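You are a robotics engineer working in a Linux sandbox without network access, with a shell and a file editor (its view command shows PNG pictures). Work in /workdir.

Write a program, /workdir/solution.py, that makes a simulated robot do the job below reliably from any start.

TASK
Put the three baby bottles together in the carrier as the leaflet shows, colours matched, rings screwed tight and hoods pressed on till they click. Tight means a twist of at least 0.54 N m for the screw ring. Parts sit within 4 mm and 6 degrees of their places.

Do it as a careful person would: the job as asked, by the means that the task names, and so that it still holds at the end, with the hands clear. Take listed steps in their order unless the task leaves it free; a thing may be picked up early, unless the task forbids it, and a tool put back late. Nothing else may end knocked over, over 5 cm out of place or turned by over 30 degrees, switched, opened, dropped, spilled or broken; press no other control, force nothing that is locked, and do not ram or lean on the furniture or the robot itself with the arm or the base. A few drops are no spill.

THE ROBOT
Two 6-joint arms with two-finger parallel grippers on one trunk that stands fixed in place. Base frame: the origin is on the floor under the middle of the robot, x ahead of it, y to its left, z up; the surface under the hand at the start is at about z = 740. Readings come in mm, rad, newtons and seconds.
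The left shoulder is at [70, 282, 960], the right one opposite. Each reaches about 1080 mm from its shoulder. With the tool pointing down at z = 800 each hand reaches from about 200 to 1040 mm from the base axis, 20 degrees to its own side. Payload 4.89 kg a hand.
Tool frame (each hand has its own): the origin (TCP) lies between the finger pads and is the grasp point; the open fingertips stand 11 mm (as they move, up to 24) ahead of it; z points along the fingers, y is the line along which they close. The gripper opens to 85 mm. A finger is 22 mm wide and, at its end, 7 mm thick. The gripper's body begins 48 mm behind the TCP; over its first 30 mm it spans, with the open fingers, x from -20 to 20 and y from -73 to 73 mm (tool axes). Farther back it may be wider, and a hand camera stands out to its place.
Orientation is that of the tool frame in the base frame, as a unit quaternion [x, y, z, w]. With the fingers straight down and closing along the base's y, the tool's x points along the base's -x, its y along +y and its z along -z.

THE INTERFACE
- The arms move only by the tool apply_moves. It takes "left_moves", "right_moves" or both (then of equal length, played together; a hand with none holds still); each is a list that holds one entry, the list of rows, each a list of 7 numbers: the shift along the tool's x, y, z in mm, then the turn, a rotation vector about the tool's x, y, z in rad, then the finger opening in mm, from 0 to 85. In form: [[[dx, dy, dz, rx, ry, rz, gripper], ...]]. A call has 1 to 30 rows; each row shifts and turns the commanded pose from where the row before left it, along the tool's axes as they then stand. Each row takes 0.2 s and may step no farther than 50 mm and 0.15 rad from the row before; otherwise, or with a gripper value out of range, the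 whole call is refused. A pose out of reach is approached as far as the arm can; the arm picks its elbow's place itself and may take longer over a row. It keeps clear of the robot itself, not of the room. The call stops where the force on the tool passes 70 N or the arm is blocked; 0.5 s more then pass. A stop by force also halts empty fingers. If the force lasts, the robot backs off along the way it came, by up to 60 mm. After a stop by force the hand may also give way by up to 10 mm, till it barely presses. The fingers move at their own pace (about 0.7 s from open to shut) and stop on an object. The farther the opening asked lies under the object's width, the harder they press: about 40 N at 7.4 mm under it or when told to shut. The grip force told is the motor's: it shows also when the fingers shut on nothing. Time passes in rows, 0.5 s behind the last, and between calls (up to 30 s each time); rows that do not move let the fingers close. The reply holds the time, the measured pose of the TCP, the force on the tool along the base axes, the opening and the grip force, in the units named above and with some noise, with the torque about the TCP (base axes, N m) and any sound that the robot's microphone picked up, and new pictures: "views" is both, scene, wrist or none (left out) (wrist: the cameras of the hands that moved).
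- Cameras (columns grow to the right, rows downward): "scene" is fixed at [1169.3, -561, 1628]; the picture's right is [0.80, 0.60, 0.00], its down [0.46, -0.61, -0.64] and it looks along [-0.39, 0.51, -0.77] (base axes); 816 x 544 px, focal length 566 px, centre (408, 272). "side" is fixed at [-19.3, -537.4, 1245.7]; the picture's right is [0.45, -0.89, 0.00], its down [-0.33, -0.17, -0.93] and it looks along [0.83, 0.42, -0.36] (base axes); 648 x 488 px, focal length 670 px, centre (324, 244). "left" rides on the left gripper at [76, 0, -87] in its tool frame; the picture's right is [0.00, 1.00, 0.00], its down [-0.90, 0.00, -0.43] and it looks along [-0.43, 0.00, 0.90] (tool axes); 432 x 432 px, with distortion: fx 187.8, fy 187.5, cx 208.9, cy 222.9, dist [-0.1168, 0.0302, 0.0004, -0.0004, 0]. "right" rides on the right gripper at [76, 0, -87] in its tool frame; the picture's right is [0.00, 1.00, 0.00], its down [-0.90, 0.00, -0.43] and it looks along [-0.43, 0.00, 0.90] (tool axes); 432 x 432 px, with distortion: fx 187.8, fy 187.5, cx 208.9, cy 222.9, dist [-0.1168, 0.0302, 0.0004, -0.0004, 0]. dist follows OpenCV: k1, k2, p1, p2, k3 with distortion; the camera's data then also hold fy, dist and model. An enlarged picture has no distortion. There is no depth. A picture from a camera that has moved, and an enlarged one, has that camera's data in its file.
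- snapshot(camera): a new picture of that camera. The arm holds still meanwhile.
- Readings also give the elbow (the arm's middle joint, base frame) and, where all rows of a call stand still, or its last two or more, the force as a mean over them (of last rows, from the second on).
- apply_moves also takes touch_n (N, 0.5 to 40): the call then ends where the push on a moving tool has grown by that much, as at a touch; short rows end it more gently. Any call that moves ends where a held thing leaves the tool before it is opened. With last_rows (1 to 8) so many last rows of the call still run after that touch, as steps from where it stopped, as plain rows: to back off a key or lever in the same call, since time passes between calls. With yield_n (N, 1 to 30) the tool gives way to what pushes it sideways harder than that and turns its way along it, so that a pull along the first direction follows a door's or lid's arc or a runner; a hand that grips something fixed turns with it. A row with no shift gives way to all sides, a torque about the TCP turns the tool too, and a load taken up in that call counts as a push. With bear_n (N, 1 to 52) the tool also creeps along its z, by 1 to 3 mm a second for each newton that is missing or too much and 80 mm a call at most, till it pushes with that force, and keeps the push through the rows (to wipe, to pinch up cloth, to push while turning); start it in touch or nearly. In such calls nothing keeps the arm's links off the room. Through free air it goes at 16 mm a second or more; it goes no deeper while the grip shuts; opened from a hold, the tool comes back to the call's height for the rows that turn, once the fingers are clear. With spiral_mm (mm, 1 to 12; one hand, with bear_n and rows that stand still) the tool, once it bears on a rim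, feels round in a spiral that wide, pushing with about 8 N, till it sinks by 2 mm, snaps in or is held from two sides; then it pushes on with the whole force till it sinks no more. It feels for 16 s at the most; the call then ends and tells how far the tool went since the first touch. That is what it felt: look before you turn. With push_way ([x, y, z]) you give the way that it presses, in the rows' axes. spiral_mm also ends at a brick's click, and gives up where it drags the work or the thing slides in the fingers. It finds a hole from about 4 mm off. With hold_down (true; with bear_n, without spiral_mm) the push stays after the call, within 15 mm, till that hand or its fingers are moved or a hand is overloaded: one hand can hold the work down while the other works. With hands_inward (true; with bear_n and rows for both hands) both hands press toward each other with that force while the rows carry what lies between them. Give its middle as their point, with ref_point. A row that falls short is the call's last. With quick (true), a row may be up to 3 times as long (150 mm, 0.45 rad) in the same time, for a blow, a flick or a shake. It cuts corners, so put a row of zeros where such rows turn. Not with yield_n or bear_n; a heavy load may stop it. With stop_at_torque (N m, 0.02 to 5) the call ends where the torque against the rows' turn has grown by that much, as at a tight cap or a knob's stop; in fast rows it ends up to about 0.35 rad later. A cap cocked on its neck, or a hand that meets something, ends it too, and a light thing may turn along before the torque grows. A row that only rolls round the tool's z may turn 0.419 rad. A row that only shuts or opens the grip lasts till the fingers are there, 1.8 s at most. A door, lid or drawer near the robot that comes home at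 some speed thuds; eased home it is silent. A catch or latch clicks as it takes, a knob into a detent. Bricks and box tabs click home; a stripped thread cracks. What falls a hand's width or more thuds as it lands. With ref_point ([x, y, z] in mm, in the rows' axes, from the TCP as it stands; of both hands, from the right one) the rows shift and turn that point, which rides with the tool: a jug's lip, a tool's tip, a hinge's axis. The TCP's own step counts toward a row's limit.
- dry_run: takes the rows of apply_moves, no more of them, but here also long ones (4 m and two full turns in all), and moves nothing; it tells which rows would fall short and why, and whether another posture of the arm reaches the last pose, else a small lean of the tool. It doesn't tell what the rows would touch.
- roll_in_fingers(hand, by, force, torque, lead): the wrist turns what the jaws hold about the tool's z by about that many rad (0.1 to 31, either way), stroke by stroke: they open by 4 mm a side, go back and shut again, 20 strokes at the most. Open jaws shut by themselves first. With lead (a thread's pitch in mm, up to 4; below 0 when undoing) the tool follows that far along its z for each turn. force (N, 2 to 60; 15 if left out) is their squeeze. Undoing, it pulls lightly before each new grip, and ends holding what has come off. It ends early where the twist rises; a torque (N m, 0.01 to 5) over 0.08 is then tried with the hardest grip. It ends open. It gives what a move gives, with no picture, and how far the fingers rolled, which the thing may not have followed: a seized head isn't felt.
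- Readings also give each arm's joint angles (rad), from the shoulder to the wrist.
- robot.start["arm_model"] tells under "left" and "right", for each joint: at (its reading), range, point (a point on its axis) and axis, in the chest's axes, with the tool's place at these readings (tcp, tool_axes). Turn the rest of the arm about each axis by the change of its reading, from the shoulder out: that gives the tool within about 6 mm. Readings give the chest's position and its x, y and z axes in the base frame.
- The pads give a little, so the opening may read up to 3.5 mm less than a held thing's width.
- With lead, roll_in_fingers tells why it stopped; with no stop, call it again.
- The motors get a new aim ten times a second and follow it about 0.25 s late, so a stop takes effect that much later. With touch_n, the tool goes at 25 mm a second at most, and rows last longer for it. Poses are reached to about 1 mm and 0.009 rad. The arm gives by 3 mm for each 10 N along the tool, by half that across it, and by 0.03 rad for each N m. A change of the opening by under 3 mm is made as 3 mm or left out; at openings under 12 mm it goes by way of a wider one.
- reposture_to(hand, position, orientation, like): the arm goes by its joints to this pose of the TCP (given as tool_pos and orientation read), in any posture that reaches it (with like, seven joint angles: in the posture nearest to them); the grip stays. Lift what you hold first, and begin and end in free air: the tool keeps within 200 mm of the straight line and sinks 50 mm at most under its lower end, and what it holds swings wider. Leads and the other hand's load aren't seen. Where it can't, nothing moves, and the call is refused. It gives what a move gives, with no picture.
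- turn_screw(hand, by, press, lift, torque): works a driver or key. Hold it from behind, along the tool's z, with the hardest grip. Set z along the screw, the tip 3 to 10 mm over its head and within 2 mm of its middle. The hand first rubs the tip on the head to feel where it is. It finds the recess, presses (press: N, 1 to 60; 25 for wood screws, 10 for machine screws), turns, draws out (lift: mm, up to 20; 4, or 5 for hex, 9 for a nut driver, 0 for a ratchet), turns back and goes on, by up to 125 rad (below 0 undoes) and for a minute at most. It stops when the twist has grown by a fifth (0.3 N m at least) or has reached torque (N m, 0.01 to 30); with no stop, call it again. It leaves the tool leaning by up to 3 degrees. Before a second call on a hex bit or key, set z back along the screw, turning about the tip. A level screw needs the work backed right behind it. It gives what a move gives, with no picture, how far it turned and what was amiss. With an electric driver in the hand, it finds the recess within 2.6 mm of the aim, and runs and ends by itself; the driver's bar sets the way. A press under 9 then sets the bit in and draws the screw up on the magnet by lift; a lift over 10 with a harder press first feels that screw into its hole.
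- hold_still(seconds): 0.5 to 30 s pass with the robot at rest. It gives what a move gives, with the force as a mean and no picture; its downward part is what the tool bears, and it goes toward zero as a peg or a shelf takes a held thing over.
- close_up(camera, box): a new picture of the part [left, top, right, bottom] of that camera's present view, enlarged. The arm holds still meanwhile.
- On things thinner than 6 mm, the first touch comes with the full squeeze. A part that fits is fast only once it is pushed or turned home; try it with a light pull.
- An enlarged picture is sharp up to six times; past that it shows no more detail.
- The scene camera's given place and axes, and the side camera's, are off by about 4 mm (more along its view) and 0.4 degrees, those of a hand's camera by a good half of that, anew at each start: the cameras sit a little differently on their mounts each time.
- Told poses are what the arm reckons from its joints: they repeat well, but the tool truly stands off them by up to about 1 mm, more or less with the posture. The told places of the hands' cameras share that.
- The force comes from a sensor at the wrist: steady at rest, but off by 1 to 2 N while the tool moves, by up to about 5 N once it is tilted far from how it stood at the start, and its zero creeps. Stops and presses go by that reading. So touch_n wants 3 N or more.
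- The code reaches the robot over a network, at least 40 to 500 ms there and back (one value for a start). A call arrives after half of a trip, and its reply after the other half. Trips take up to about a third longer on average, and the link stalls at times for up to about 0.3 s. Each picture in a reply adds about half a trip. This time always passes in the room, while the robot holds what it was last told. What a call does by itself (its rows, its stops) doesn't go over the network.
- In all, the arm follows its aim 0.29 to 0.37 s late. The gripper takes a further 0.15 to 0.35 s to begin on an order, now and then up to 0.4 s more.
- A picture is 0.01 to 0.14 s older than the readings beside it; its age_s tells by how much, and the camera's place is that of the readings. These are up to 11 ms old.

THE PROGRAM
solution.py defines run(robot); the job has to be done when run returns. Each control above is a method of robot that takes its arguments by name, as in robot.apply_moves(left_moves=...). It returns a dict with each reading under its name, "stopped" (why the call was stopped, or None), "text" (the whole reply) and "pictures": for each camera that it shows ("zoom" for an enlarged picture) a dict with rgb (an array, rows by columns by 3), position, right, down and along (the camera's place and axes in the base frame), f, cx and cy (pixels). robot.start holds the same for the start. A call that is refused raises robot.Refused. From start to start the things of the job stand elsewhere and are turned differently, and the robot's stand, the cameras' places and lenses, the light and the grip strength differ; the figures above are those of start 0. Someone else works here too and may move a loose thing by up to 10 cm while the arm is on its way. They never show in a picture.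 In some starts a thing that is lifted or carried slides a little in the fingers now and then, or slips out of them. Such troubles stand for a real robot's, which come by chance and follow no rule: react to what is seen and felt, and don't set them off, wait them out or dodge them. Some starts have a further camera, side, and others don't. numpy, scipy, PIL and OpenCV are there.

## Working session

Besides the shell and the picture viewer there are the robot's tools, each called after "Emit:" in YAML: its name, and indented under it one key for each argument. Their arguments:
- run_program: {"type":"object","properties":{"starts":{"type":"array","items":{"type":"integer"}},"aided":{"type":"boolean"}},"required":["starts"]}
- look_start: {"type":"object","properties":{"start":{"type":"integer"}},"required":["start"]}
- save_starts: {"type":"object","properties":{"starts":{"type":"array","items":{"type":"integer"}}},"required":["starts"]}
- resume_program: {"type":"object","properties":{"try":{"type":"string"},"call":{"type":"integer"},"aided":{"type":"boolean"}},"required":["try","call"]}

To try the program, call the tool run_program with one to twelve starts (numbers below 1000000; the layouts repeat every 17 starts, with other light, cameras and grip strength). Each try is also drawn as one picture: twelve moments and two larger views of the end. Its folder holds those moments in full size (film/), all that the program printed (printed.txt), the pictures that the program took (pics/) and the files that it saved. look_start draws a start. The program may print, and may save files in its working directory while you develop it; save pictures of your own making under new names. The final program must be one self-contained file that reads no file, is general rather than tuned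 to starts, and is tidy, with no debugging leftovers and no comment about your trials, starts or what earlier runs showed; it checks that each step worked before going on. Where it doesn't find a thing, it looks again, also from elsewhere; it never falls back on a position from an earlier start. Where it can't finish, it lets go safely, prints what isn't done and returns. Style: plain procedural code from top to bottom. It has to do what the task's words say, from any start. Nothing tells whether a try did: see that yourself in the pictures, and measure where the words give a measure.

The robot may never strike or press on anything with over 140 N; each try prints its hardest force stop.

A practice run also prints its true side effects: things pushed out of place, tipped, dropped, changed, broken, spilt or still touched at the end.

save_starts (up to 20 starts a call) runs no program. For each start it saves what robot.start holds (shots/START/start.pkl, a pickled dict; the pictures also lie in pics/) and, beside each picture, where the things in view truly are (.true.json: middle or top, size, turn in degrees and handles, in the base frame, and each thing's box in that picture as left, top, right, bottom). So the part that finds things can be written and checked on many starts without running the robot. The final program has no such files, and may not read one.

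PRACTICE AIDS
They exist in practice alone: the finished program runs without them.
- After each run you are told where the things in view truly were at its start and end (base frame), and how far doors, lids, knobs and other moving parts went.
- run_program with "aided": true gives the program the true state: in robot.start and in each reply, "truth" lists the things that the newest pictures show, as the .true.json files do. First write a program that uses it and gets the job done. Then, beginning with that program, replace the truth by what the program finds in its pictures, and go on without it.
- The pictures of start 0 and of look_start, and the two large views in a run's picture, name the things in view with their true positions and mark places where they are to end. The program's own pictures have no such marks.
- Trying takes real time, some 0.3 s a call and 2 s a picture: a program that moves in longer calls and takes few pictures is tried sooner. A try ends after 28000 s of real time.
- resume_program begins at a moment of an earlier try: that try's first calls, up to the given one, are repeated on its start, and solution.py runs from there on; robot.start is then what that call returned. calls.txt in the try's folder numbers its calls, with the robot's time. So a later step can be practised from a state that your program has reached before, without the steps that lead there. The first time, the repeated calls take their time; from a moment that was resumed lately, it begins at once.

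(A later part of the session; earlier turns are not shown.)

View /workdir/runs/040_start1005/film.png

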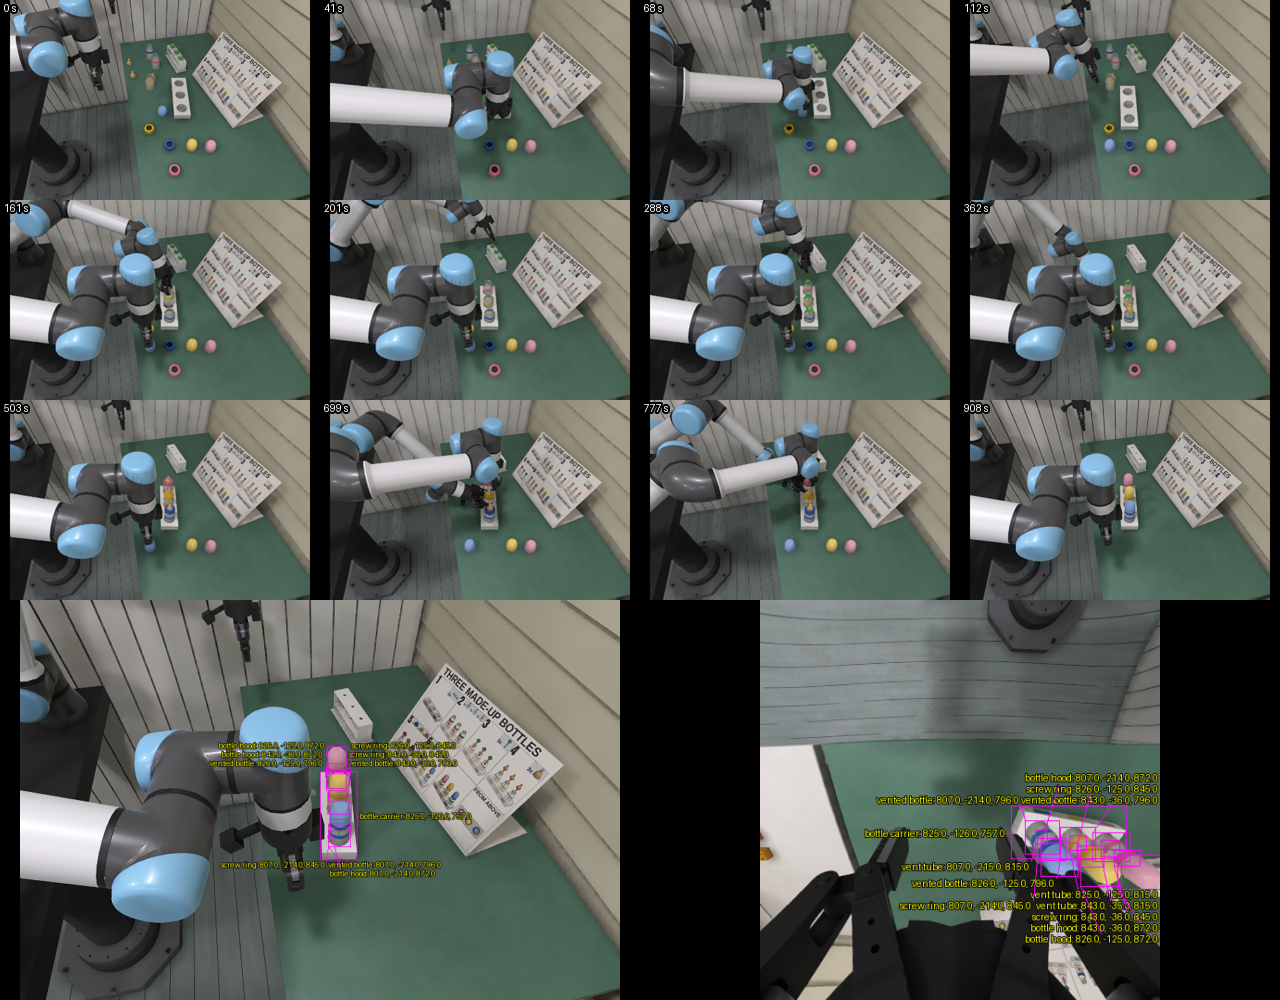

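Emit:
run_program:
  starts: [5001,5002,5003,5004,5005,5006,5007,5008,5009,5010,5011,5012]
  aided: false

```text
start 5001: the program ran to its end; ended at 800 s after 413 calls; force stops 0; side effects: none; picture: runs/041_start5001/film.png
truly, at the start (base frame, mm): bottle carrier middle [848.0, -85.0, 757.0], turned -102.0 degrees; vented bottle middle [844.0, 231.0, 790.0], turned -72.0 degrees; vent tube middle [967.0, 280.0, 795.0], turned -95.0 degrees; latex teat middle [697.0, 288.0, 759.0], turned -82.0 degrees; vented bottle middle [801.0, 124.0, 790.0], turned -118.0 degrees; vent tube middle [962.0, 215.0, 795.0], turned -95.0 degrees; latex teat middle [719.0, 208.0, 759.0], turned -81.0 degrees; vented bottle middle [851.0, 320.0, 790.0], turned -73.0 degrees; vent tube middle [957.0, 150.0, 795.0], turned -95.0 degrees; latex teat middle [709.0, 111.0, 759.0], turned -76.0 degrees; screw ring middle [694.0, -375.0, 750.0], turned -63.0 degrees; bottle hood middle [851.0, -355.0, 763.0], turned -105.0 degrees; screw ring middle [733.0, -227.0, 750.0], turned -88.0 degrees; bottle hood middle [888.0, -486.0, 763.0], turned -76.0 degrees; screw ring middle [756.0, -299.0, 750.0], turned -97.0 degrees; bottle hood middle [882.0, -275.0, 763.0], turned -98.0 degrees
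truly, at the end (base frame, mm): bottle carrier middle [829.0, -85.0, 757.0], turned -83.0 degrees; vented bottle middle [816.0, 5.0, 796.0], turned -108.0 degrees; vent tube middle [838.0, -174.0, 815.0], turned -141.0 degrees; latex teat middle [838.0, -173.0, 868.0], turned -129.0 degrees; vented bottle middle [828.0, -85.0, 796.0], turned -155.0 degrees; vent tube middle [826.0, -84.0, 815.0], turned -128.0 degrees; latex teat middle [827.0, -84.0, 868.0], turned -131.0 degrees; vented bottle middle [839.0, -173.0, 796.0], turned -124.0 degrees; vent tube middle [816.0, 4.0, 815.0], turned -119.0 degrees; latex teat middle [816.0, 4.0, 868.0], turned -101.0 degrees; screw ring middle [816.0, 5.0, 845.0], turned 142.0 degrees; bottle hood middle [816.0, 5.0, 872.0], turned -76.0 degrees; screw ring middle [828.0, -85.0, 845.0], turned 115.0 degrees; bottle hood middle [828.0, -85.0, 872.0], turned -47.0 degrees; screw ring middle [839.0, -173.0, 845.0], turned 84.0 degrees; bottle hood middle [839.0, -173.0, 872.0], turned -91.0 degrees
All three bottles are put together.

start 5002: the program ran to its end; ended at 849 s after 421 calls; force stops 0; side effects: none; picture: runs/041_start5002/film.png
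truly, at the start (base frame, mm): bottle carrier middle [848.0, -58.0, 757.0], turned -94.0 degrees; vented bottle middle [842.0, 220.0, 790.0], turned -70.0 degrees; vent tube middle [980.0, 191.0, 795.0], turned -57.0 degrees; latex teat middle [727.0, 334.0, 759.0], turned -108.0 degrees; vented bottle middle [750.0, 86.0, 790.0], turned -83.0 degrees; vent tube middle [1015.0, 136.0, 795.0], turned -57.0 degrees; latex teat middle [753.0, 216.0, 759.0], turned -98.0 degrees; vented bottle middle [823.0, 343.0, 790.0], turned -114.0 degrees; vent tube middle [1051.0, 82.0, 795.0], turned -57.0 degrees; latex teat middle [662.0, 161.0, 759.0], turned -106.0 degrees; screw ring middle [694.0, -338.0, 750.0], turned -110.0 degrees; bottle hood middle [910.0, -351.0, 763.0], turned -89.0 degrees; screw ring middle [682.0, -169.0, 750.0], turned -87.0 degrees; bottle hood middle [782.0, -456.0, 763.0], turned -85.0 degrees; screw ring middle [785.0, -337.0, 750.0], turned -54.0 degrees; bottle hood middle [891.0, -276.0, 763.0], turned -83.0 degrees
truly, at the end (base frame, mm): bottle carrier middle [798.0, -117.0, 757.0], turned -94.0 degrees; vented bottle middle [804.0, -28.0, 796.0], turned -106.0 degrees; vent tube middle [790.0, -208.0, 815.0], turned -97.0 degrees; latex teat middle [797.0, -118.0, 868.0], turned -150.0 degrees; vented bottle middle [797.0, -118.0, 796.0], turned -109.0 degrees; vent tube middle [796.0, -118.0, 815.0], turned -82.0 degrees; latex teat middle [803.0, -28.0, 868.0], turned -140.0 degrees; vented bottle middle [790.0, -208.0, 796.0], turned -173.0 degrees; vent tube middle [803.0, -28.0, 815.0], turned -79.0 degrees; latex teat middle [790.0, -208.0, 868.0], turned -155.0 degrees; screw ring middle [804.0, -28.0, 845.0], turned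 89.0 degrees; bottle hood middle [804.0, -28.0, 872.0], turned -56.0 degrees; screw ring middle [797.0, -118.0, 845.0], turned 95.0 degrees; bottle hood middle [797.0, -118.0, 872.0], turned -63.0 degrees; screw ring middle [790.0, -208.0, 845.0], turned 128.0 degrees; bottle hood middle [790.0, -208.0, 872.0], turned -76.0 degrees
All three bottles are put together.

start 5003: the program ran to its end; ended at 761 s after 410 calls; force stops 0; side effects: none; picture: runs/041_start5003/film.png
truly, at the start (base frame, mm): bottle carrier middle [831.0, -87.0, 757.0], turned -102.0 degrees; vented bottle middle [861.0, 237.0, 790.0], turned -85.0 degrees; vent tube middle [986.0, 237.0, 795.0], turned -79.0 degrees; latex teat middle [677.0, 316.0, 759.0], turned -77.0 degrees; vented bottle middle [808.0, 149.0, 790.0], turned -96.0 degrees; vent tube middle [998.0, 173.0, 795.0], turned -79.0 degrees; latex teat middle [689.0, 239.0, 759.0], turned -77.0 degrees; vented bottle middle [846.0, 325.0, 790.0], turned -83.0 degrees; vent tube middle [1011.0, 110.0, 795.0], turned -79.0 degrees; latex teat middle [720.0, 100.0, 759.0], turned -58.0 degrees; screw ring middle [809.0, -442.0, 750.0], turned -81.0 degrees; bottle hood middle [820.0, -360.0, 763.0], turned -104.0 degrees; screw ring middle [678.0, -259.0, 750.0], turned -100.0 degrees; bottle hood middle [902.0, -424.0, 763.0], turned -78.0 degrees; screw ring middle [806.0, -281.0, 750.0], turned -87.0 degrees; bottle hood middle [876.0, -287.0, 763.0], turned -87.0 degrees
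truly, at the end (base frame, mm): bottle carrier middle [811.0, -77.0, 757.0], turned -94.0 degrees; vented bottle middle [816.0, 12.0, 796.0], turned -136.0 degrees; vent tube middle [804.0, -165.0, 815.0], turned -126.0 degrees; latex teat middle [809.0, -78.0, 868.0], turned -87.0 degrees; vented bottle middle [810.0, -77.0, 796.0], turned -132.0 degrees; vent tube middle [809.0, -78.0, 815.0], turned -98.0 degrees; latex teat middle [805.0, -165.0, 868.0], turned -125.0 degrees; vented bottle middle [804.0, -165.0, 796.0], turned -141.0 degrees; vent tube middle [815.0, 12.0, 815.0], turned -118.0 degrees; latex teat middle [815.0, 12.0, 868.0], turned -92.0 degrees; screw ring middle [816.0, 12.0, 845.0], turned 61.0 degrees; bottle hood middle [816.0, 12.0, 872.0], turned -73.0 degrees; screw ring middle [810.0, -77.0, 845.0], turned 85.0 degrees; bottle hood middle [810.0, -77.0, 872.0], turned -54.0 degrees; screw ring middle [804.0, -165.0, 845.0], turned 122.0 degrees; bottle hood middle [804.0, -165.0, 872.0], turned -77.0 degrees
All three bottles are put together.

start 5004: the program ran to its end; ended at 837 s after 424 calls; force stops 0; side effects: none; picture: runs/041_start5004/film.png
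truly, at the start (base frame, mm): bottle carrier middle [870.0, -87.0, 757.0], turned -96.0 degrees; vented bottle middle [819.0, 232.0, 790.0], turned -98.0 degrees; vent tube middle [945.0, 281.0, 795.0], turned -84.0 degrees; latex teat middle [706.0, 324.0, 759.0], turned -75.0 degrees; vented bottle middle [758.0, 50.0, 790.0], turned -105.0 degrees; vent tube middle [951.0, 216.0, 795.0], turned -84.0 degrees; latex teat middle [702.0, 224.0, 759.0], turned -93.0 degrees; vented bottle middle [791.0, 306.0, 790.0], turned -90.0 degrees; vent tube middle [958.0, 151.0, 795.0], turned -84.0 degrees; latex teat middle [827.0, 121.0, 759.0], turned -79.0 degrees; screw ring middle [720.0, -440.0, 750.0], turned -81.0 degrees; bottle hood middle [789.0, -317.0, 763.0], turned -78.0 degrees; screw ring middle [717.0, -197.0, 750.0], turned -72.0 degrees; bottle hood middle [811.0, -416.0, 763.0], turned -92.0 degrees; screw ring middle [692.0, -302.0, 750.0], turned -112.0 degrees; bottle hood middle [897.0, -270.0, 763.0], turned -97.0 degrees
truly, at the end (base frame, mm): bottle carrier middle [820.0, -116.0, 757.0], turned -100.0 degrees; vented bottle middle [837.0, -27.0, 796.0], turned -137.0 degrees; vent tube middle [805.0, -204.0, 815.0], turned -119.0 degrees; latex teat middle [806.0, -204.0, 868.0], turned -115.0 degrees; vented bottle middle [821.0, -117.0, 796.0], turned -134.0 degrees; vent tube middle [822.0, -117.0, 815.0], turned -123.0 degrees; latex teat middle [822.0, -118.0, 868.0], turned -133.0 degrees; vented bottle middle [805.0, -204.0, 796.0], turned -131.0 degrees; vent tube middle [837.0, -26.0, 815.0], turned -116.0 degrees; latex teat middle [837.0, -27.0, 868.0], turned -116.0 degrees; screw ring middle [837.0, -27.0, 845.0], turned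 123.0 degrees; bottle hood middle [837.0, -27.0, 872.0], turned -54.0 degrees; screw ring middle [821.0, -117.0, 845.0], turned 107.0 degrees; bottle hood middle [821.0, -117.0, 872.0], turned -66.0 degrees; screw ring middle [805.0, -204.0, 845.0], turned 78.0 degrees; bottle hood middle [805.0, -204.0, 872.0], turned -98.0 degrees
Trying again: the blue hood sat askew in the fingers.
All three bottles are put together.

start 5005: the program ran to its end; ended at 814 s after 429 calls; force stops 0; side effects: none; picture: runs/041_start5005/film.png
truly, at the start (base frame, mm): bottle carrier middle [906.0, -57.0, 757.0], turned -64.0 degrees; vented bottle middle [839.0, 230.0, 790.0], turned -90.0 degrees; vent tube middle [995.0, 306.0, 795.0], turned -119.0 degrees; latex teat middle [715.0, 282.0, 759.0], turned -85.0 degrees; vented bottle middle [748.0, 47.0, 790.0], turned -61.0 degrees; vent tube middle [963.0, 249.0, 795.0], turned -119.0 degrees; latex teat middle [826.0, 126.0, 759.0], turned -127.0 degrees; vented bottle middle [804.0, 347.0, 790.0], turned -110.0 degrees; vent tube middle [932.0, 192.0, 795.0], turned -119.0 degrees; latex teat middle [668.0, 87.0, 759.0], turned -95.0 degrees; screw ring middle [722.0, -453.0, 750.0], turned -63.0 degrees; bottle hood middle [797.0, -324.0, 763.0], turned -61.0 degrees; screw ring middle [746.0, -145.0, 750.0], turned -106.0 degrees; bottle hood middle [979.0, -305.0, 763.0], turned -70.0 degrees; screw ring middle [667.0, -358.0, 750.0], turned -102.0 degrees; bottle hood middle [879.0, -290.0, 763.0], turned -96.0 degrees
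truly, at the end (base frame, mm): bottle carrier middle [825.0, -77.0, 757.0], turned -72.0 degrees; vented bottle middle [797.0, 8.0, 796.0], turned -112.0 degrees; vent tube middle [853.0, -163.0, 815.0], turned -162.0 degrees; latex teat middle [852.0, -164.0, 868.0], turned -132.0 degrees; vented bottle middle [824.0, -76.0, 796.0], turned -80.0 degrees; vent tube middle [798.0, 8.0, 815.0], turned -138.0 degrees; latex teat middle [798.0, 7.0, 868.0], turned -138.0 degrees; vented bottle middle [853.0, -164.0, 796.0], turned -162.0 degrees; vent tube middle [824.0, -76.0, 815.0], turned -145.0 degrees; latex teat middle [825.0, -76.0, 868.0], turned -115.0 degrees; screw ring middle [797.0, 8.0, 845.0], turned 151.0 degrees; bottle hood middle [797.0, 8.0, 872.0], turned -37.0 degrees; screw ring middle [824.0, -76.0, 845.0], turned 79.0 degrees; bottle hood middle [824.0, -76.0, 872.0], turned -59.0 degrees; screw ring middle [853.0, -164.0, 845.0], turned 85.0 degrees; bottle hood middle [853.0, -164.0, 872.0], turned -87.0 degrees
Trying again: something is in the carrier's way.
All three bottles are put together.

start 5006: the program ran to its end; ended at 900 s after 412 calls; force stops 0; side effects: none; picture: runs/041_start5006/film.png
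truly, at the start (base frame, mm): bottle carrier middle [867.0, -40.0, 757.0], turned -92.0 degrees; vented bottle middle [858.0, 222.0, 790.0], turned -103.0 degrees; vent tube middle [956.0, 308.0, 795.0], turned -94.0 degrees; latex teat middle [692.0, 301.0, 759.0], turned -126.0 degrees; vented bottle middle [699.0, 59.0, 790.0], turned -87.0 degrees; vent tube middle [952.0, 243.0, 795.0], turned -94.0 degrees; latex teat middle [715.0, 212.0, 759.0], turned -56.0 degrees; vented bottle middle [788.0, 353.0, 790.0], turned -84.0 degrees; vent tube middle [948.0, 178.0, 795.0], turned -94.0 degrees; latex teat middle [776.0, 167.0, 759.0], turned -84.0 degrees; screw ring middle [676.0, -400.0, 750.0], turned -69.0 degrees; bottle hood middle [891.0, -363.0, 763.0], turned -101.0 degrees; screw ring middle [712.0, -251.0, 750.0], turned -103.0 degrees; bottle hood middle [798.0, -397.0, 763.0], turned -84.0 degrees; screw ring middle [783.0, -262.0, 750.0], turned -93.0 degrees; bottle hood middle [894.0, -239.0, 763.0], turned -93.0 degrees
truly, at the end (base frame, mm): bottle carrier middle [798.0, -65.0, 757.0], turned -96.0 degrees; vented bottle middle [808.0, 23.0, 796.0], turned -139.0 degrees; vent tube middle [788.0, -155.0, 815.0], turned -151.0 degrees; latex teat middle [788.0, -155.0, 868.0], turned 174.0 degrees; vented bottle middle [798.0, -66.0, 796.0], turned -119.0 degrees; vent tube middle [807.0, 23.0, 815.0], turned -127.0 degrees; latex teat middle [798.0, -66.0, 868.0], turned -106.0 degrees; vented bottle middle [789.0, -156.0, 796.0], turned -148.0 degrees; vent tube middle [799.0, -66.0, 815.0], turned -146.0 degrees; latex teat middle [807.0, 22.0, 868.0], turned -111.0 degrees; screw ring middle [808.0, 23.0, 845.0], turned 133.0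 degrees; bottle hood middle [808.0, 23.0, 872.0], turned -68.0 degrees; screw ring middle [798.0, -66.0, 845.0], turned 76.0 degrees; bottle hood middle [798.0, -66.0, 872.0], turned -61.0 degrees; screw ring middle [789.0, -156.0, 845.0], turned 77.0 degrees; bottle hood middle [789.0, -156.0, 872.0], turned -85.0 degrees
All three bottles are put together.

start 5007: the program ran to its end; ended at 1659 s after 877 calls; force stops 0; side effects: bp teat on the floor; picture: runs/041_start5007/film.png
truly, at the start (base frame, mm): bottle carrier middle [847.0, -54.0, 757.0], turned -118.0 degrees; vented bottle middle [796.0, 237.0, 790.0], turned -98.0 degrees; vent tube middle [973.0, 279.0, 795.0], turned -105.0 degrees; latex teat middle [740.0, 315.0, 759.0], turned -128.0 degrees; vented bottle middle [853.0, 142.0, 790.0], turned -95.0 degrees; vent tube middle [956.0, 216.0, 795.0], turned -105.0 degrees; latex teat middle [698.0, 83.0, 759.0], turned -54.0 degrees; vented bottle middle [823.0, 331.0, 790.0], turned -59.0 degrees; vent tube middle [940.0, 153.0, 795.0], turned -105.0 degrees; latex teat middle [743.0, 153.0, 759.0], turned -89.0 degrees; screw ring middle [730.0, -435.0, 750.0], turned -76.0 degrees; bottle hood middle [967.0, -270.0, 763.0], turned -116.0 degrees; screw ring middle [798.0, -276.0, 750.0], turned -98.0 degrees; bottle hood middle [951.0, -471.0, 763.0], turned -106.0 degrees; screw ring middle [676.0, -307.0, 750.0], turned -83.0 degrees; bottle hood middle [872.0, -261.0, 763.0], turned -76.0 degrees
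truly, at the end (base frame, mm): bottle carrier middle [758.0, -41.0, 757.0], turned -111.0 degrees; vented bottle middle [790.0, 42.0, 796.0], turned -112.0 degrees; vent tube middle [789.0, 42.0, 815.0], turned 152.0 degrees; latex teat middle [726.0, -125.0, 868.0], turned -164.0 degrees; vented bottle middle [757.0, -41.0, 796.0], turned -118.0 degrees; vent tube middle [757.0, -41.0, 815.0], turned -130.0 degrees; latex teat middle [768.0, -300.0, 19.0], turned -99.0 degrees; vented bottle middle [726.0, -125.0, 796.0], turned -114.0 degrees; vent tube middle [727.0, -125.0, 815.0], turned -140.0 degrees; latex teat middle [757.0, -41.0, 868.0], turned -101.0 degrees; screw ring middle [730.0, -435.0, 750.0], turned -76.0 degrees; bottle hood middle [967.0, -270.0, 763.0], turned -116.0 degrees; screw ring middle [757.0, -41.0, 845.0], turned 103.0 degrees; bottle hood middle [757.0, -41.0, 872.0], turned -81.0 degrees; screw ring middle [726.0, -125.0, 845.0], turned 103.0 degrees; bottle hood middle [726.0, -125.0, 872.0], turned -63.0 degrees
Trying again: the carrier was not where it had stood.
Trying again: the green vent slipped out of the fingers.
Trying again: the latex teat does not sit in its place.
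Trying again: the latex teat cannot be found.
Trying again: the latex teat cannot be found.
Trying again: the latex teat cannot be found.
Trying again: the latex teat cannot be found.
Trying again: the latex teat cannot be found.
Trying again: the latex teat cannot be found.
Trying again: the latex teat cannot be found.
Trying again: the latex teat cannot be found.
Not done: the pink bottle from putting on its teat on, because the latex teat cannot be found.

start 5008: the program ran to its end; ended at 907 s after 439 calls; force stops 0; side effects: none; picture: runs/041_start5008/film.png
truly, at the start (base frame, mm): bottle carrier middle [899.0, -75.0, 757.0], turned -105.0 degrees; vented bottle middle [814.0, 221.0, 790.0], turned -95.0 degrees; vent tube middle [934.0, 332.0, 795.0], turned -74.0 degrees; latex teat middle [722.0, 289.0, 759.0], turned -75.0 degrees; vented bottle middle [685.0, 55.0, 790.0], turned -99.0 degrees; vent tube middle [952.0, 270.0, 795.0], turned -74.0 degrees; latex teat middle [851.0, 157.0, 759.0], turned -83.0 degrees; vented bottle middle [840.0, 311.0, 790.0], turned -119.0 degrees; vent tube middle [969.0, 207.0, 795.0], turned -74.0 degrees; latex teat middle [755.0, 46.0, 759.0], turned -61.0 degrees; screw ring middle [712.0, -474.0, 750.0], turned -111.0 degrees; bottle hood middle [798.0, -391.0, 763.0], turned -76.0 degrees; screw ring middle [666.0, -178.0, 750.0], turned -93.0 degrees; bottle hood middle [991.0, -469.0, 763.0], turned -115.0 degrees; screw ring middle [787.0, -309.0, 750.0], turned -69.0 degrees; bottle hood middle [764.0, -183.0, 763.0], turned -109.0 degrees
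truly, at the end (base frame, mm): bottle carrier middle [819.0, -115.0, 757.0], turned -101.0 degrees; vented bottle middle [835.0, -26.0, 796.0], turned -138.0 degrees; vent tube middle [803.0, -205.0, 815.0], turned -127.0 degrees; latex teat middle [802.0, -206.0, 868.0], turned -127.0 degrees; vented bottle middle [818.0, -116.0, 796.0], turned -125.0 degrees; vent tube middle [835.0, -25.0, 815.0], turned -114.0 degrees; latex teat middle [834.0, -26.0, 868.0], turned -112.0 degrees; vented bottle middle [802.0, -205.0, 796.0], turned -171.0 degrees; vent tube middle [817.0, -115.0, 815.0], turned -97.0 degrees; latex teat middle [817.0, -116.0, 868.0], turned -93.0 degrees; screw ring middle [835.0, -26.0, 845.0], turned 88.0 degrees; bottle hood middle [835.0, -26.0, 872.0], turned -45.0 degrees; screw ring middle [818.0, -116.0, 845.0], turned 83.0 degrees; bottle hood middle [818.0, -116.0, 872.0], turned -96.0 degrees; screw ring middle [802.0, -205.0, 845.0], turned 145.0 degrees; bottle hood middle [802.0, -205.0, 872.0], turned -111.0 degrees
Trying again: the pink bottle slipped out of the fingers.
All three bottles are put together.

start 5009: the program ran to its end; ended at 895 s after 415 calls; force stops 0; side effects: none; picture: runs/041_start5009/film.png
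truly, at the start (base frame, mm): bottle carrier middle [858.0, -75.0, 757.0], turned -78.0 degrees; vented bottle middle [896.0, 255.0, 790.0], turned -98.0 degrees; vent tube middle [1080.0, 282.0, 795.0], turned -115.0 degrees; latex teat middle [738.0, 328.0, 759.0], turned -84.0 degrees; vented bottle middle [802.0, 118.0, 790.0], turned -110.0 degrees; vent tube middle [1053.0, 223.0, 795.0], turned -115.0 degrees; latex teat middle [688.0, 218.0, 759.0], turned -87.0 degrees; vented bottle middle [811.0, 221.0, 790.0], turned -130.0 degrees; vent tube middle [1026.0, 164.0, 795.0], turned -115.0 degrees; latex teat middle [672.0, 123.0, 759.0], turned -71.0 degrees; screw ring middle [665.0, -415.0, 750.0], turned -84.0 degrees; bottle hood middle [779.0, -286.0, 763.0], turned -95.0 degrees; screw ring middle [667.0, -176.0, 750.0], turned -102.0 degrees; bottle hood middle [884.0, -370.0, 763.0], turned -82.0 degrees; screw ring middle [747.0, -355.0, 750.0], turned -97.0 degrees; bottle hood middle [852.0, -283.0, 763.0], turned -99.0 degrees
truly, at the end (base frame, mm): bottle carrier middle [828.0, -86.0, 757.0], turned -82.0 degrees; vented bottle middle [817.0, 3.0, 796.0], turned -134.0 degrees; vent tube middle [816.0, 3.0, 815.0], turned -142.0 degrees; latex teat middle [816.0, 2.0, 868.0], turned -124.0 degrees; vented bottle middle [828.0, -85.0, 796.0], turned -134.0 degrees; vent tube middle [828.0, -84.0, 815.0], turned -138.0 degrees; latex teat middle [839.0, -176.0, 868.0], turned -117.0 degrees; vented bottle middle [840.0, -176.0, 796.0], turned -171.0 degrees; vent tube middle [839.0, -176.0, 815.0], turned -147.0 degrees; latex teat middle [828.0, -84.0, 868.0], turned -88.0 degrees; screw ring middle [817.0, 3.0, 845.0], turned 126.0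 degrees; bottle hood middle [817.0, 3.0, 872.0], turned -71.0 degrees; screw ring middle [828.0, -85.0, 845.0], turned 81.0 degrees; bottle hood middle [828.0, -85.0, 872.0], turned -62.0 degrees; screw ring middle [840.0, -176.0, 845.0], turned 60.0 degrees; bottle hood middle [840.0, -176.0, 872.0], turned -99.0 degrees
All three bottles are put together.

start 5010: the program ran to its end; ended at 817 s after 408 calls; force stops 0; side effects: none; picture: runs/041_start5010/film.png
truly, at the start (base frame, mm): bottle carrier middle [848.0, -65.0, 757.0], turned -83.0 degrees; vented bottle middle [824.0, 213.0, 790.0], turned -88.0 degrees; vent tube middle [973.0, 325.0, 795.0], turned -99.0 degrees; latex teat middle [702.0, 316.0, 759.0], turned -63.0 degrees; vented bottle middle [726.0, 35.0, 790.0], turned -109.0 degrees; vent tube middle [963.0, 261.0, 795.0], turned -99.0 degrees; latex teat middle [666.0, 195.0, 759.0], turned -97.0 degrees; vented bottle middle [810.0, 350.0, 790.0], turned -115.0 degrees; vent tube middle [953.0, 197.0, 795.0], turned -99.0 degrees; latex teat middle [726.0, 106.0, 759.0], turned -104.0 degrees; screw ring middle [782.0, -485.0, 750.0], turned -116.0 degrees; bottle hood middle [890.0, -357.0, 763.0], turned -107.0 degrees; screw ring middle [747.0, -160.0, 750.0], turned -80.0 degrees; bottle hood middle [864.0, -457.0, 763.0], turned -93.0 degrees; screw ring middle [782.0, -341.0, 750.0], turned -116.0 degrees; bottle hood middle [909.0, -280.0, 763.0], turned -101.0 degrees
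truly, at the end (base frame, mm): bottle carrier middle [829.0, -84.0, 757.0], turned -83.0 degrees; vented bottle middle [818.0, 6.0, 796.0], turned -126.0 degrees; vent tube middle [840.0, -174.0, 815.0], turned -121.0 degrees; latex teat middle [829.0, -86.0, 868.0], turned -111.0 degrees; vented bottle middle [829.0, -85.0, 796.0], turned -127.0 degrees; vent tube middle [818.0, 7.0, 815.0], turned -137.0 degrees; latex teat middle [840.0, -175.0, 868.0], turned -132.0 degrees; vented bottle middle [840.0, -175.0, 796.0], turned -161.0 degrees; vent tube middle [829.0, -86.0, 815.0], turned -138.0 degrees; latex teat middle [818.0, 6.0, 868.0], turned -136.0 degrees; screw ring middle [818.0, 6.0, 845.0], turned 90.0 degrees; bottle hood middle [818.0, 6.0, 872.0], turned -100.0 degrees; screw ring middle [829.0, -85.0, 845.0], turned 111.0 degrees; bottle hood middle [829.0, -85.0, 872.0], turned -65.0 degrees; screw ring middle [840.0, -175.0, 845.0], turned 70.0 degrees; bottle hood middle [840.0, -175.0, 872.0], turned -99.0 degrees
All three bottles are put together.

start 5011: the program ran to its end; ended at 869 s after 428 calls; force stops 0; side effects: none; picture: runs/041_start5011/film.png
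truly, at the start (base frame, mm): bottle carrier middle [841.0, -64.0, 757.0], turned -80.0 degrees; vented bottle middle [824.0, 220.0, 790.0], turned -68.0 degrees; vent tube middle [942.0, 312.0, 795.0], turned -101.0 degrees; latex teat middle [673.0, 315.0, 759.0], turned -117.0 degrees; vented bottle middle [809.0, 139.0, 790.0], turned -95.0 degrees; vent tube middle [930.0, 248.0, 795.0], turned -101.0 degrees; latex teat middle [740.0, 234.0, 759.0], turned -75.0 degrees; vented bottle middle [822.0, 342.0, 790.0], turned -65.0 degrees; vent tube middle [918.0, 185.0, 795.0], turned -101.0 degrees; latex teat middle [741.0, 76.0, 759.0], turned -97.0 degrees; screw ring middle [683.0, -409.0, 750.0], turned -115.0 degrees; bottle hood middle [954.0, -385.0, 763.0], turned -83.0 degrees; screw ring middle [810.0, -267.0, 750.0], turned -83.0 degrees; bottle hood middle [820.0, -427.0, 763.0], turned -109.0 degrees; screw ring middle [696.0, -267.0, 750.0], turned -109.0 degrees; bottle hood middle [950.0, -208.0, 763.0], turned -86.0 degrees
truly, at the end (base frame, mm): bottle carrier middle [811.0, -74.0, 757.0], turned -92.0 degrees; vented bottle middle [814.0, 16.0, 796.0], turned -116.0 degrees; vent tube middle [813.0, 17.0, 815.0], turned -150.0 degrees; latex teat middle [808.0, -166.0, 868.0], turned -176.0 degrees; vented bottle middle [812.0, -73.0, 796.0], turned -124.0 degrees; vent tube middle [812.0, -72.0, 815.0], turned -139.0 degrees; latex teat middle [811.0, -72.0, 868.0], turned -111.0 degrees; vented bottle middle [809.0, -165.0, 796.0], turned -126.0 degrees; vent tube middle [808.0, -165.0, 815.0], turned -148.0 degrees; latex teat middle [814.0, 16.0, 868.0], turned -126.0 degrees; screw ring middle [814.0, 16.0, 845.0], turned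 68.0 degrees; bottle hood middle [814.0, 16.0, 872.0], turned -54.0 degrees; screw ring middle [812.0, -73.0, 845.0], turned 139.0 degrees; bottle hood middle [812.0, -73.0, 872.0], turned -84.0 degrees; screw ring middle [809.0, -165.0, 845.0], turned 61.0 degrees; bottle hood middle [809.0, -165.0, 872.0], turned -87.0 degrees
Trying again: the latex teat has moved.
Trying again: the blue hood sat askew in the fingers.
All three bottles are put together.

start 5012: the program ran to its end; ended at 822 s after 408 calls; force stops 0; side effects: none; picture: runs/041_start5012/film.png
truly, at the start (base frame, mm): bottle carrier middle [819.0, -40.0, 757.0], turned -93.0 degrees; vented bottle middle [836.0, 216.0, 790.0], turned -78.0 degrees; vent tube middle [941.0, 225.0, 795.0], turned -82.0 degrees; latex teat middle [752.0, 280.0, 759.0], turned -122.0 degrees; vented bottle middle [806.0, 140.0, 790.0], turned -94.0 degrees; vent tube middle [949.0, 161.0, 795.0], turned -82.0 degrees; latex teat middle [698.0, 207.0, 759.0], turned -69.0 degrees; vented bottle middle [838.0, 335.0, 790.0], turned -63.0 degrees; vent tube middle [958.0, 96.0, 795.0], turned -82.0 degrees; latex teat middle [709.0, 125.0, 759.0], turned -60.0 degrees; screw ring middle [725.0, -460.0, 750.0], turned -112.0 degrees; bottle hood middle [780.0, -279.0, 763.0], turned -124.0 degrees; screw ring middle [685.0, -162.0, 750.0], turned -77.0 degrees; bottle hood middle [865.0, -441.0, 763.0], turned -73.0 degrees; screw ring middle [663.0, -332.0, 750.0], turned -86.0 degrees; bottle hood middle [923.0, -186.0, 763.0], turned -103.0 degrees
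truly, at the end (base frame, mm): bottle carrier middle [809.0, -59.0, 757.0], turned -89.0 degrees; vented bottle middle [806.0, 31.0, 796.0], turned -101.0 degrees; vent tube middle [810.0, -149.0, 815.0], turned -116.0 degrees; latex teat middle [808.0, -60.0, 868.0], turned -161.0 degrees; vented bottle middle [809.0, -59.0, 796.0], turned -121.0 degrees; vent tube middle [808.0, -60.0, 815.0], turned -110.0 degrees; latex teat middle [810.0, -149.0, 868.0], turned -101.0 degrees; vented bottle middle [810.0, -148.0, 796.0], turned -107.0 degrees; vent tube middle [806.0, 30.0, 815.0], turned -93.0 degrees; latex teat middle [806.0, 30.0, 868.0], turned -64.0 degrees; screw ring middle [806.0, 31.0, 845.0], turned 99.0 degrees; bottle hood middle [806.0, 31.0, 872.0], turned -98.0 degrees; screw ring middle [809.0, -59.0, 845.0], turned 110.0 degrees; bottle hood middle [809.0, -59.0, 872.0], turned -46.0 degrees; screw ring middle [810.0, -148.0, 845.0], turned 107.0 degrees; bottle hood middle [810.0, -148.0, 872.0], turned -103.0 degrees
All three bottles are put together.
```

```bash
cd /workdir && head -3 runs/041_start5007/calls.txt | cut -c1-300; grep -n -iE 'thud|stopped|left the' runs/041_start5007/calls.txt | cut -c1-200 | head -20; ls runs/041_start5007/pics | grep png | wc -l;  ls runs/041_start5007/pics | grep png | sort -n | sed -n '1p;$p'
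```

```text
1 2.4 s apply_moves
2 2.5 s snapshot
3 2.8 s close_up
482
000_left.png
940_zoom.png
```

```bash
cd /workdir && cmp solution.py dev/clean.py && echo same && wc -l solution.py && ls runs | tail -20 && cat runs/041_start5007/printed.txt && wc -l runs/041_start5007/calls.txt && ls runs/041_start5007
```

```text
same
1655 solution.py
036_start223
036_start224
040_start1004
040_start1005
040_start1015
040_start1031
040_start1044
040_start221
041_start5001
041_start5002
041_start5003
041_start5004
041_start5005
041_start5006
041_start5007
041_start5008
041_start5009
041_start5010
041_start5011
041_start5012
Trying again: the carrier was not where it had stood.
Trying again: the green vent slipped out of the fingers.
Trying again: the latex teat does not sit in its place.
Trying again: the latex teat cannot be found.
Trying again: the latex teat cannot be found.
Trying again: the latex teat cannot be found.
Trying again: the latex teat cannot be found.
Trying again: the latex teat cannot be found.
Trying again: the latex teat cannot be found.
Trying again: the latex teat cannot be found.
Trying again: the latex teat cannot be found.
Not done: the pink bottle from putting on its teat on, because the latex teat cannot be found.
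877 runs/041_start5007/calls.txt
calls.txt
film
film.png
pics
printed.txt
solution.py
```

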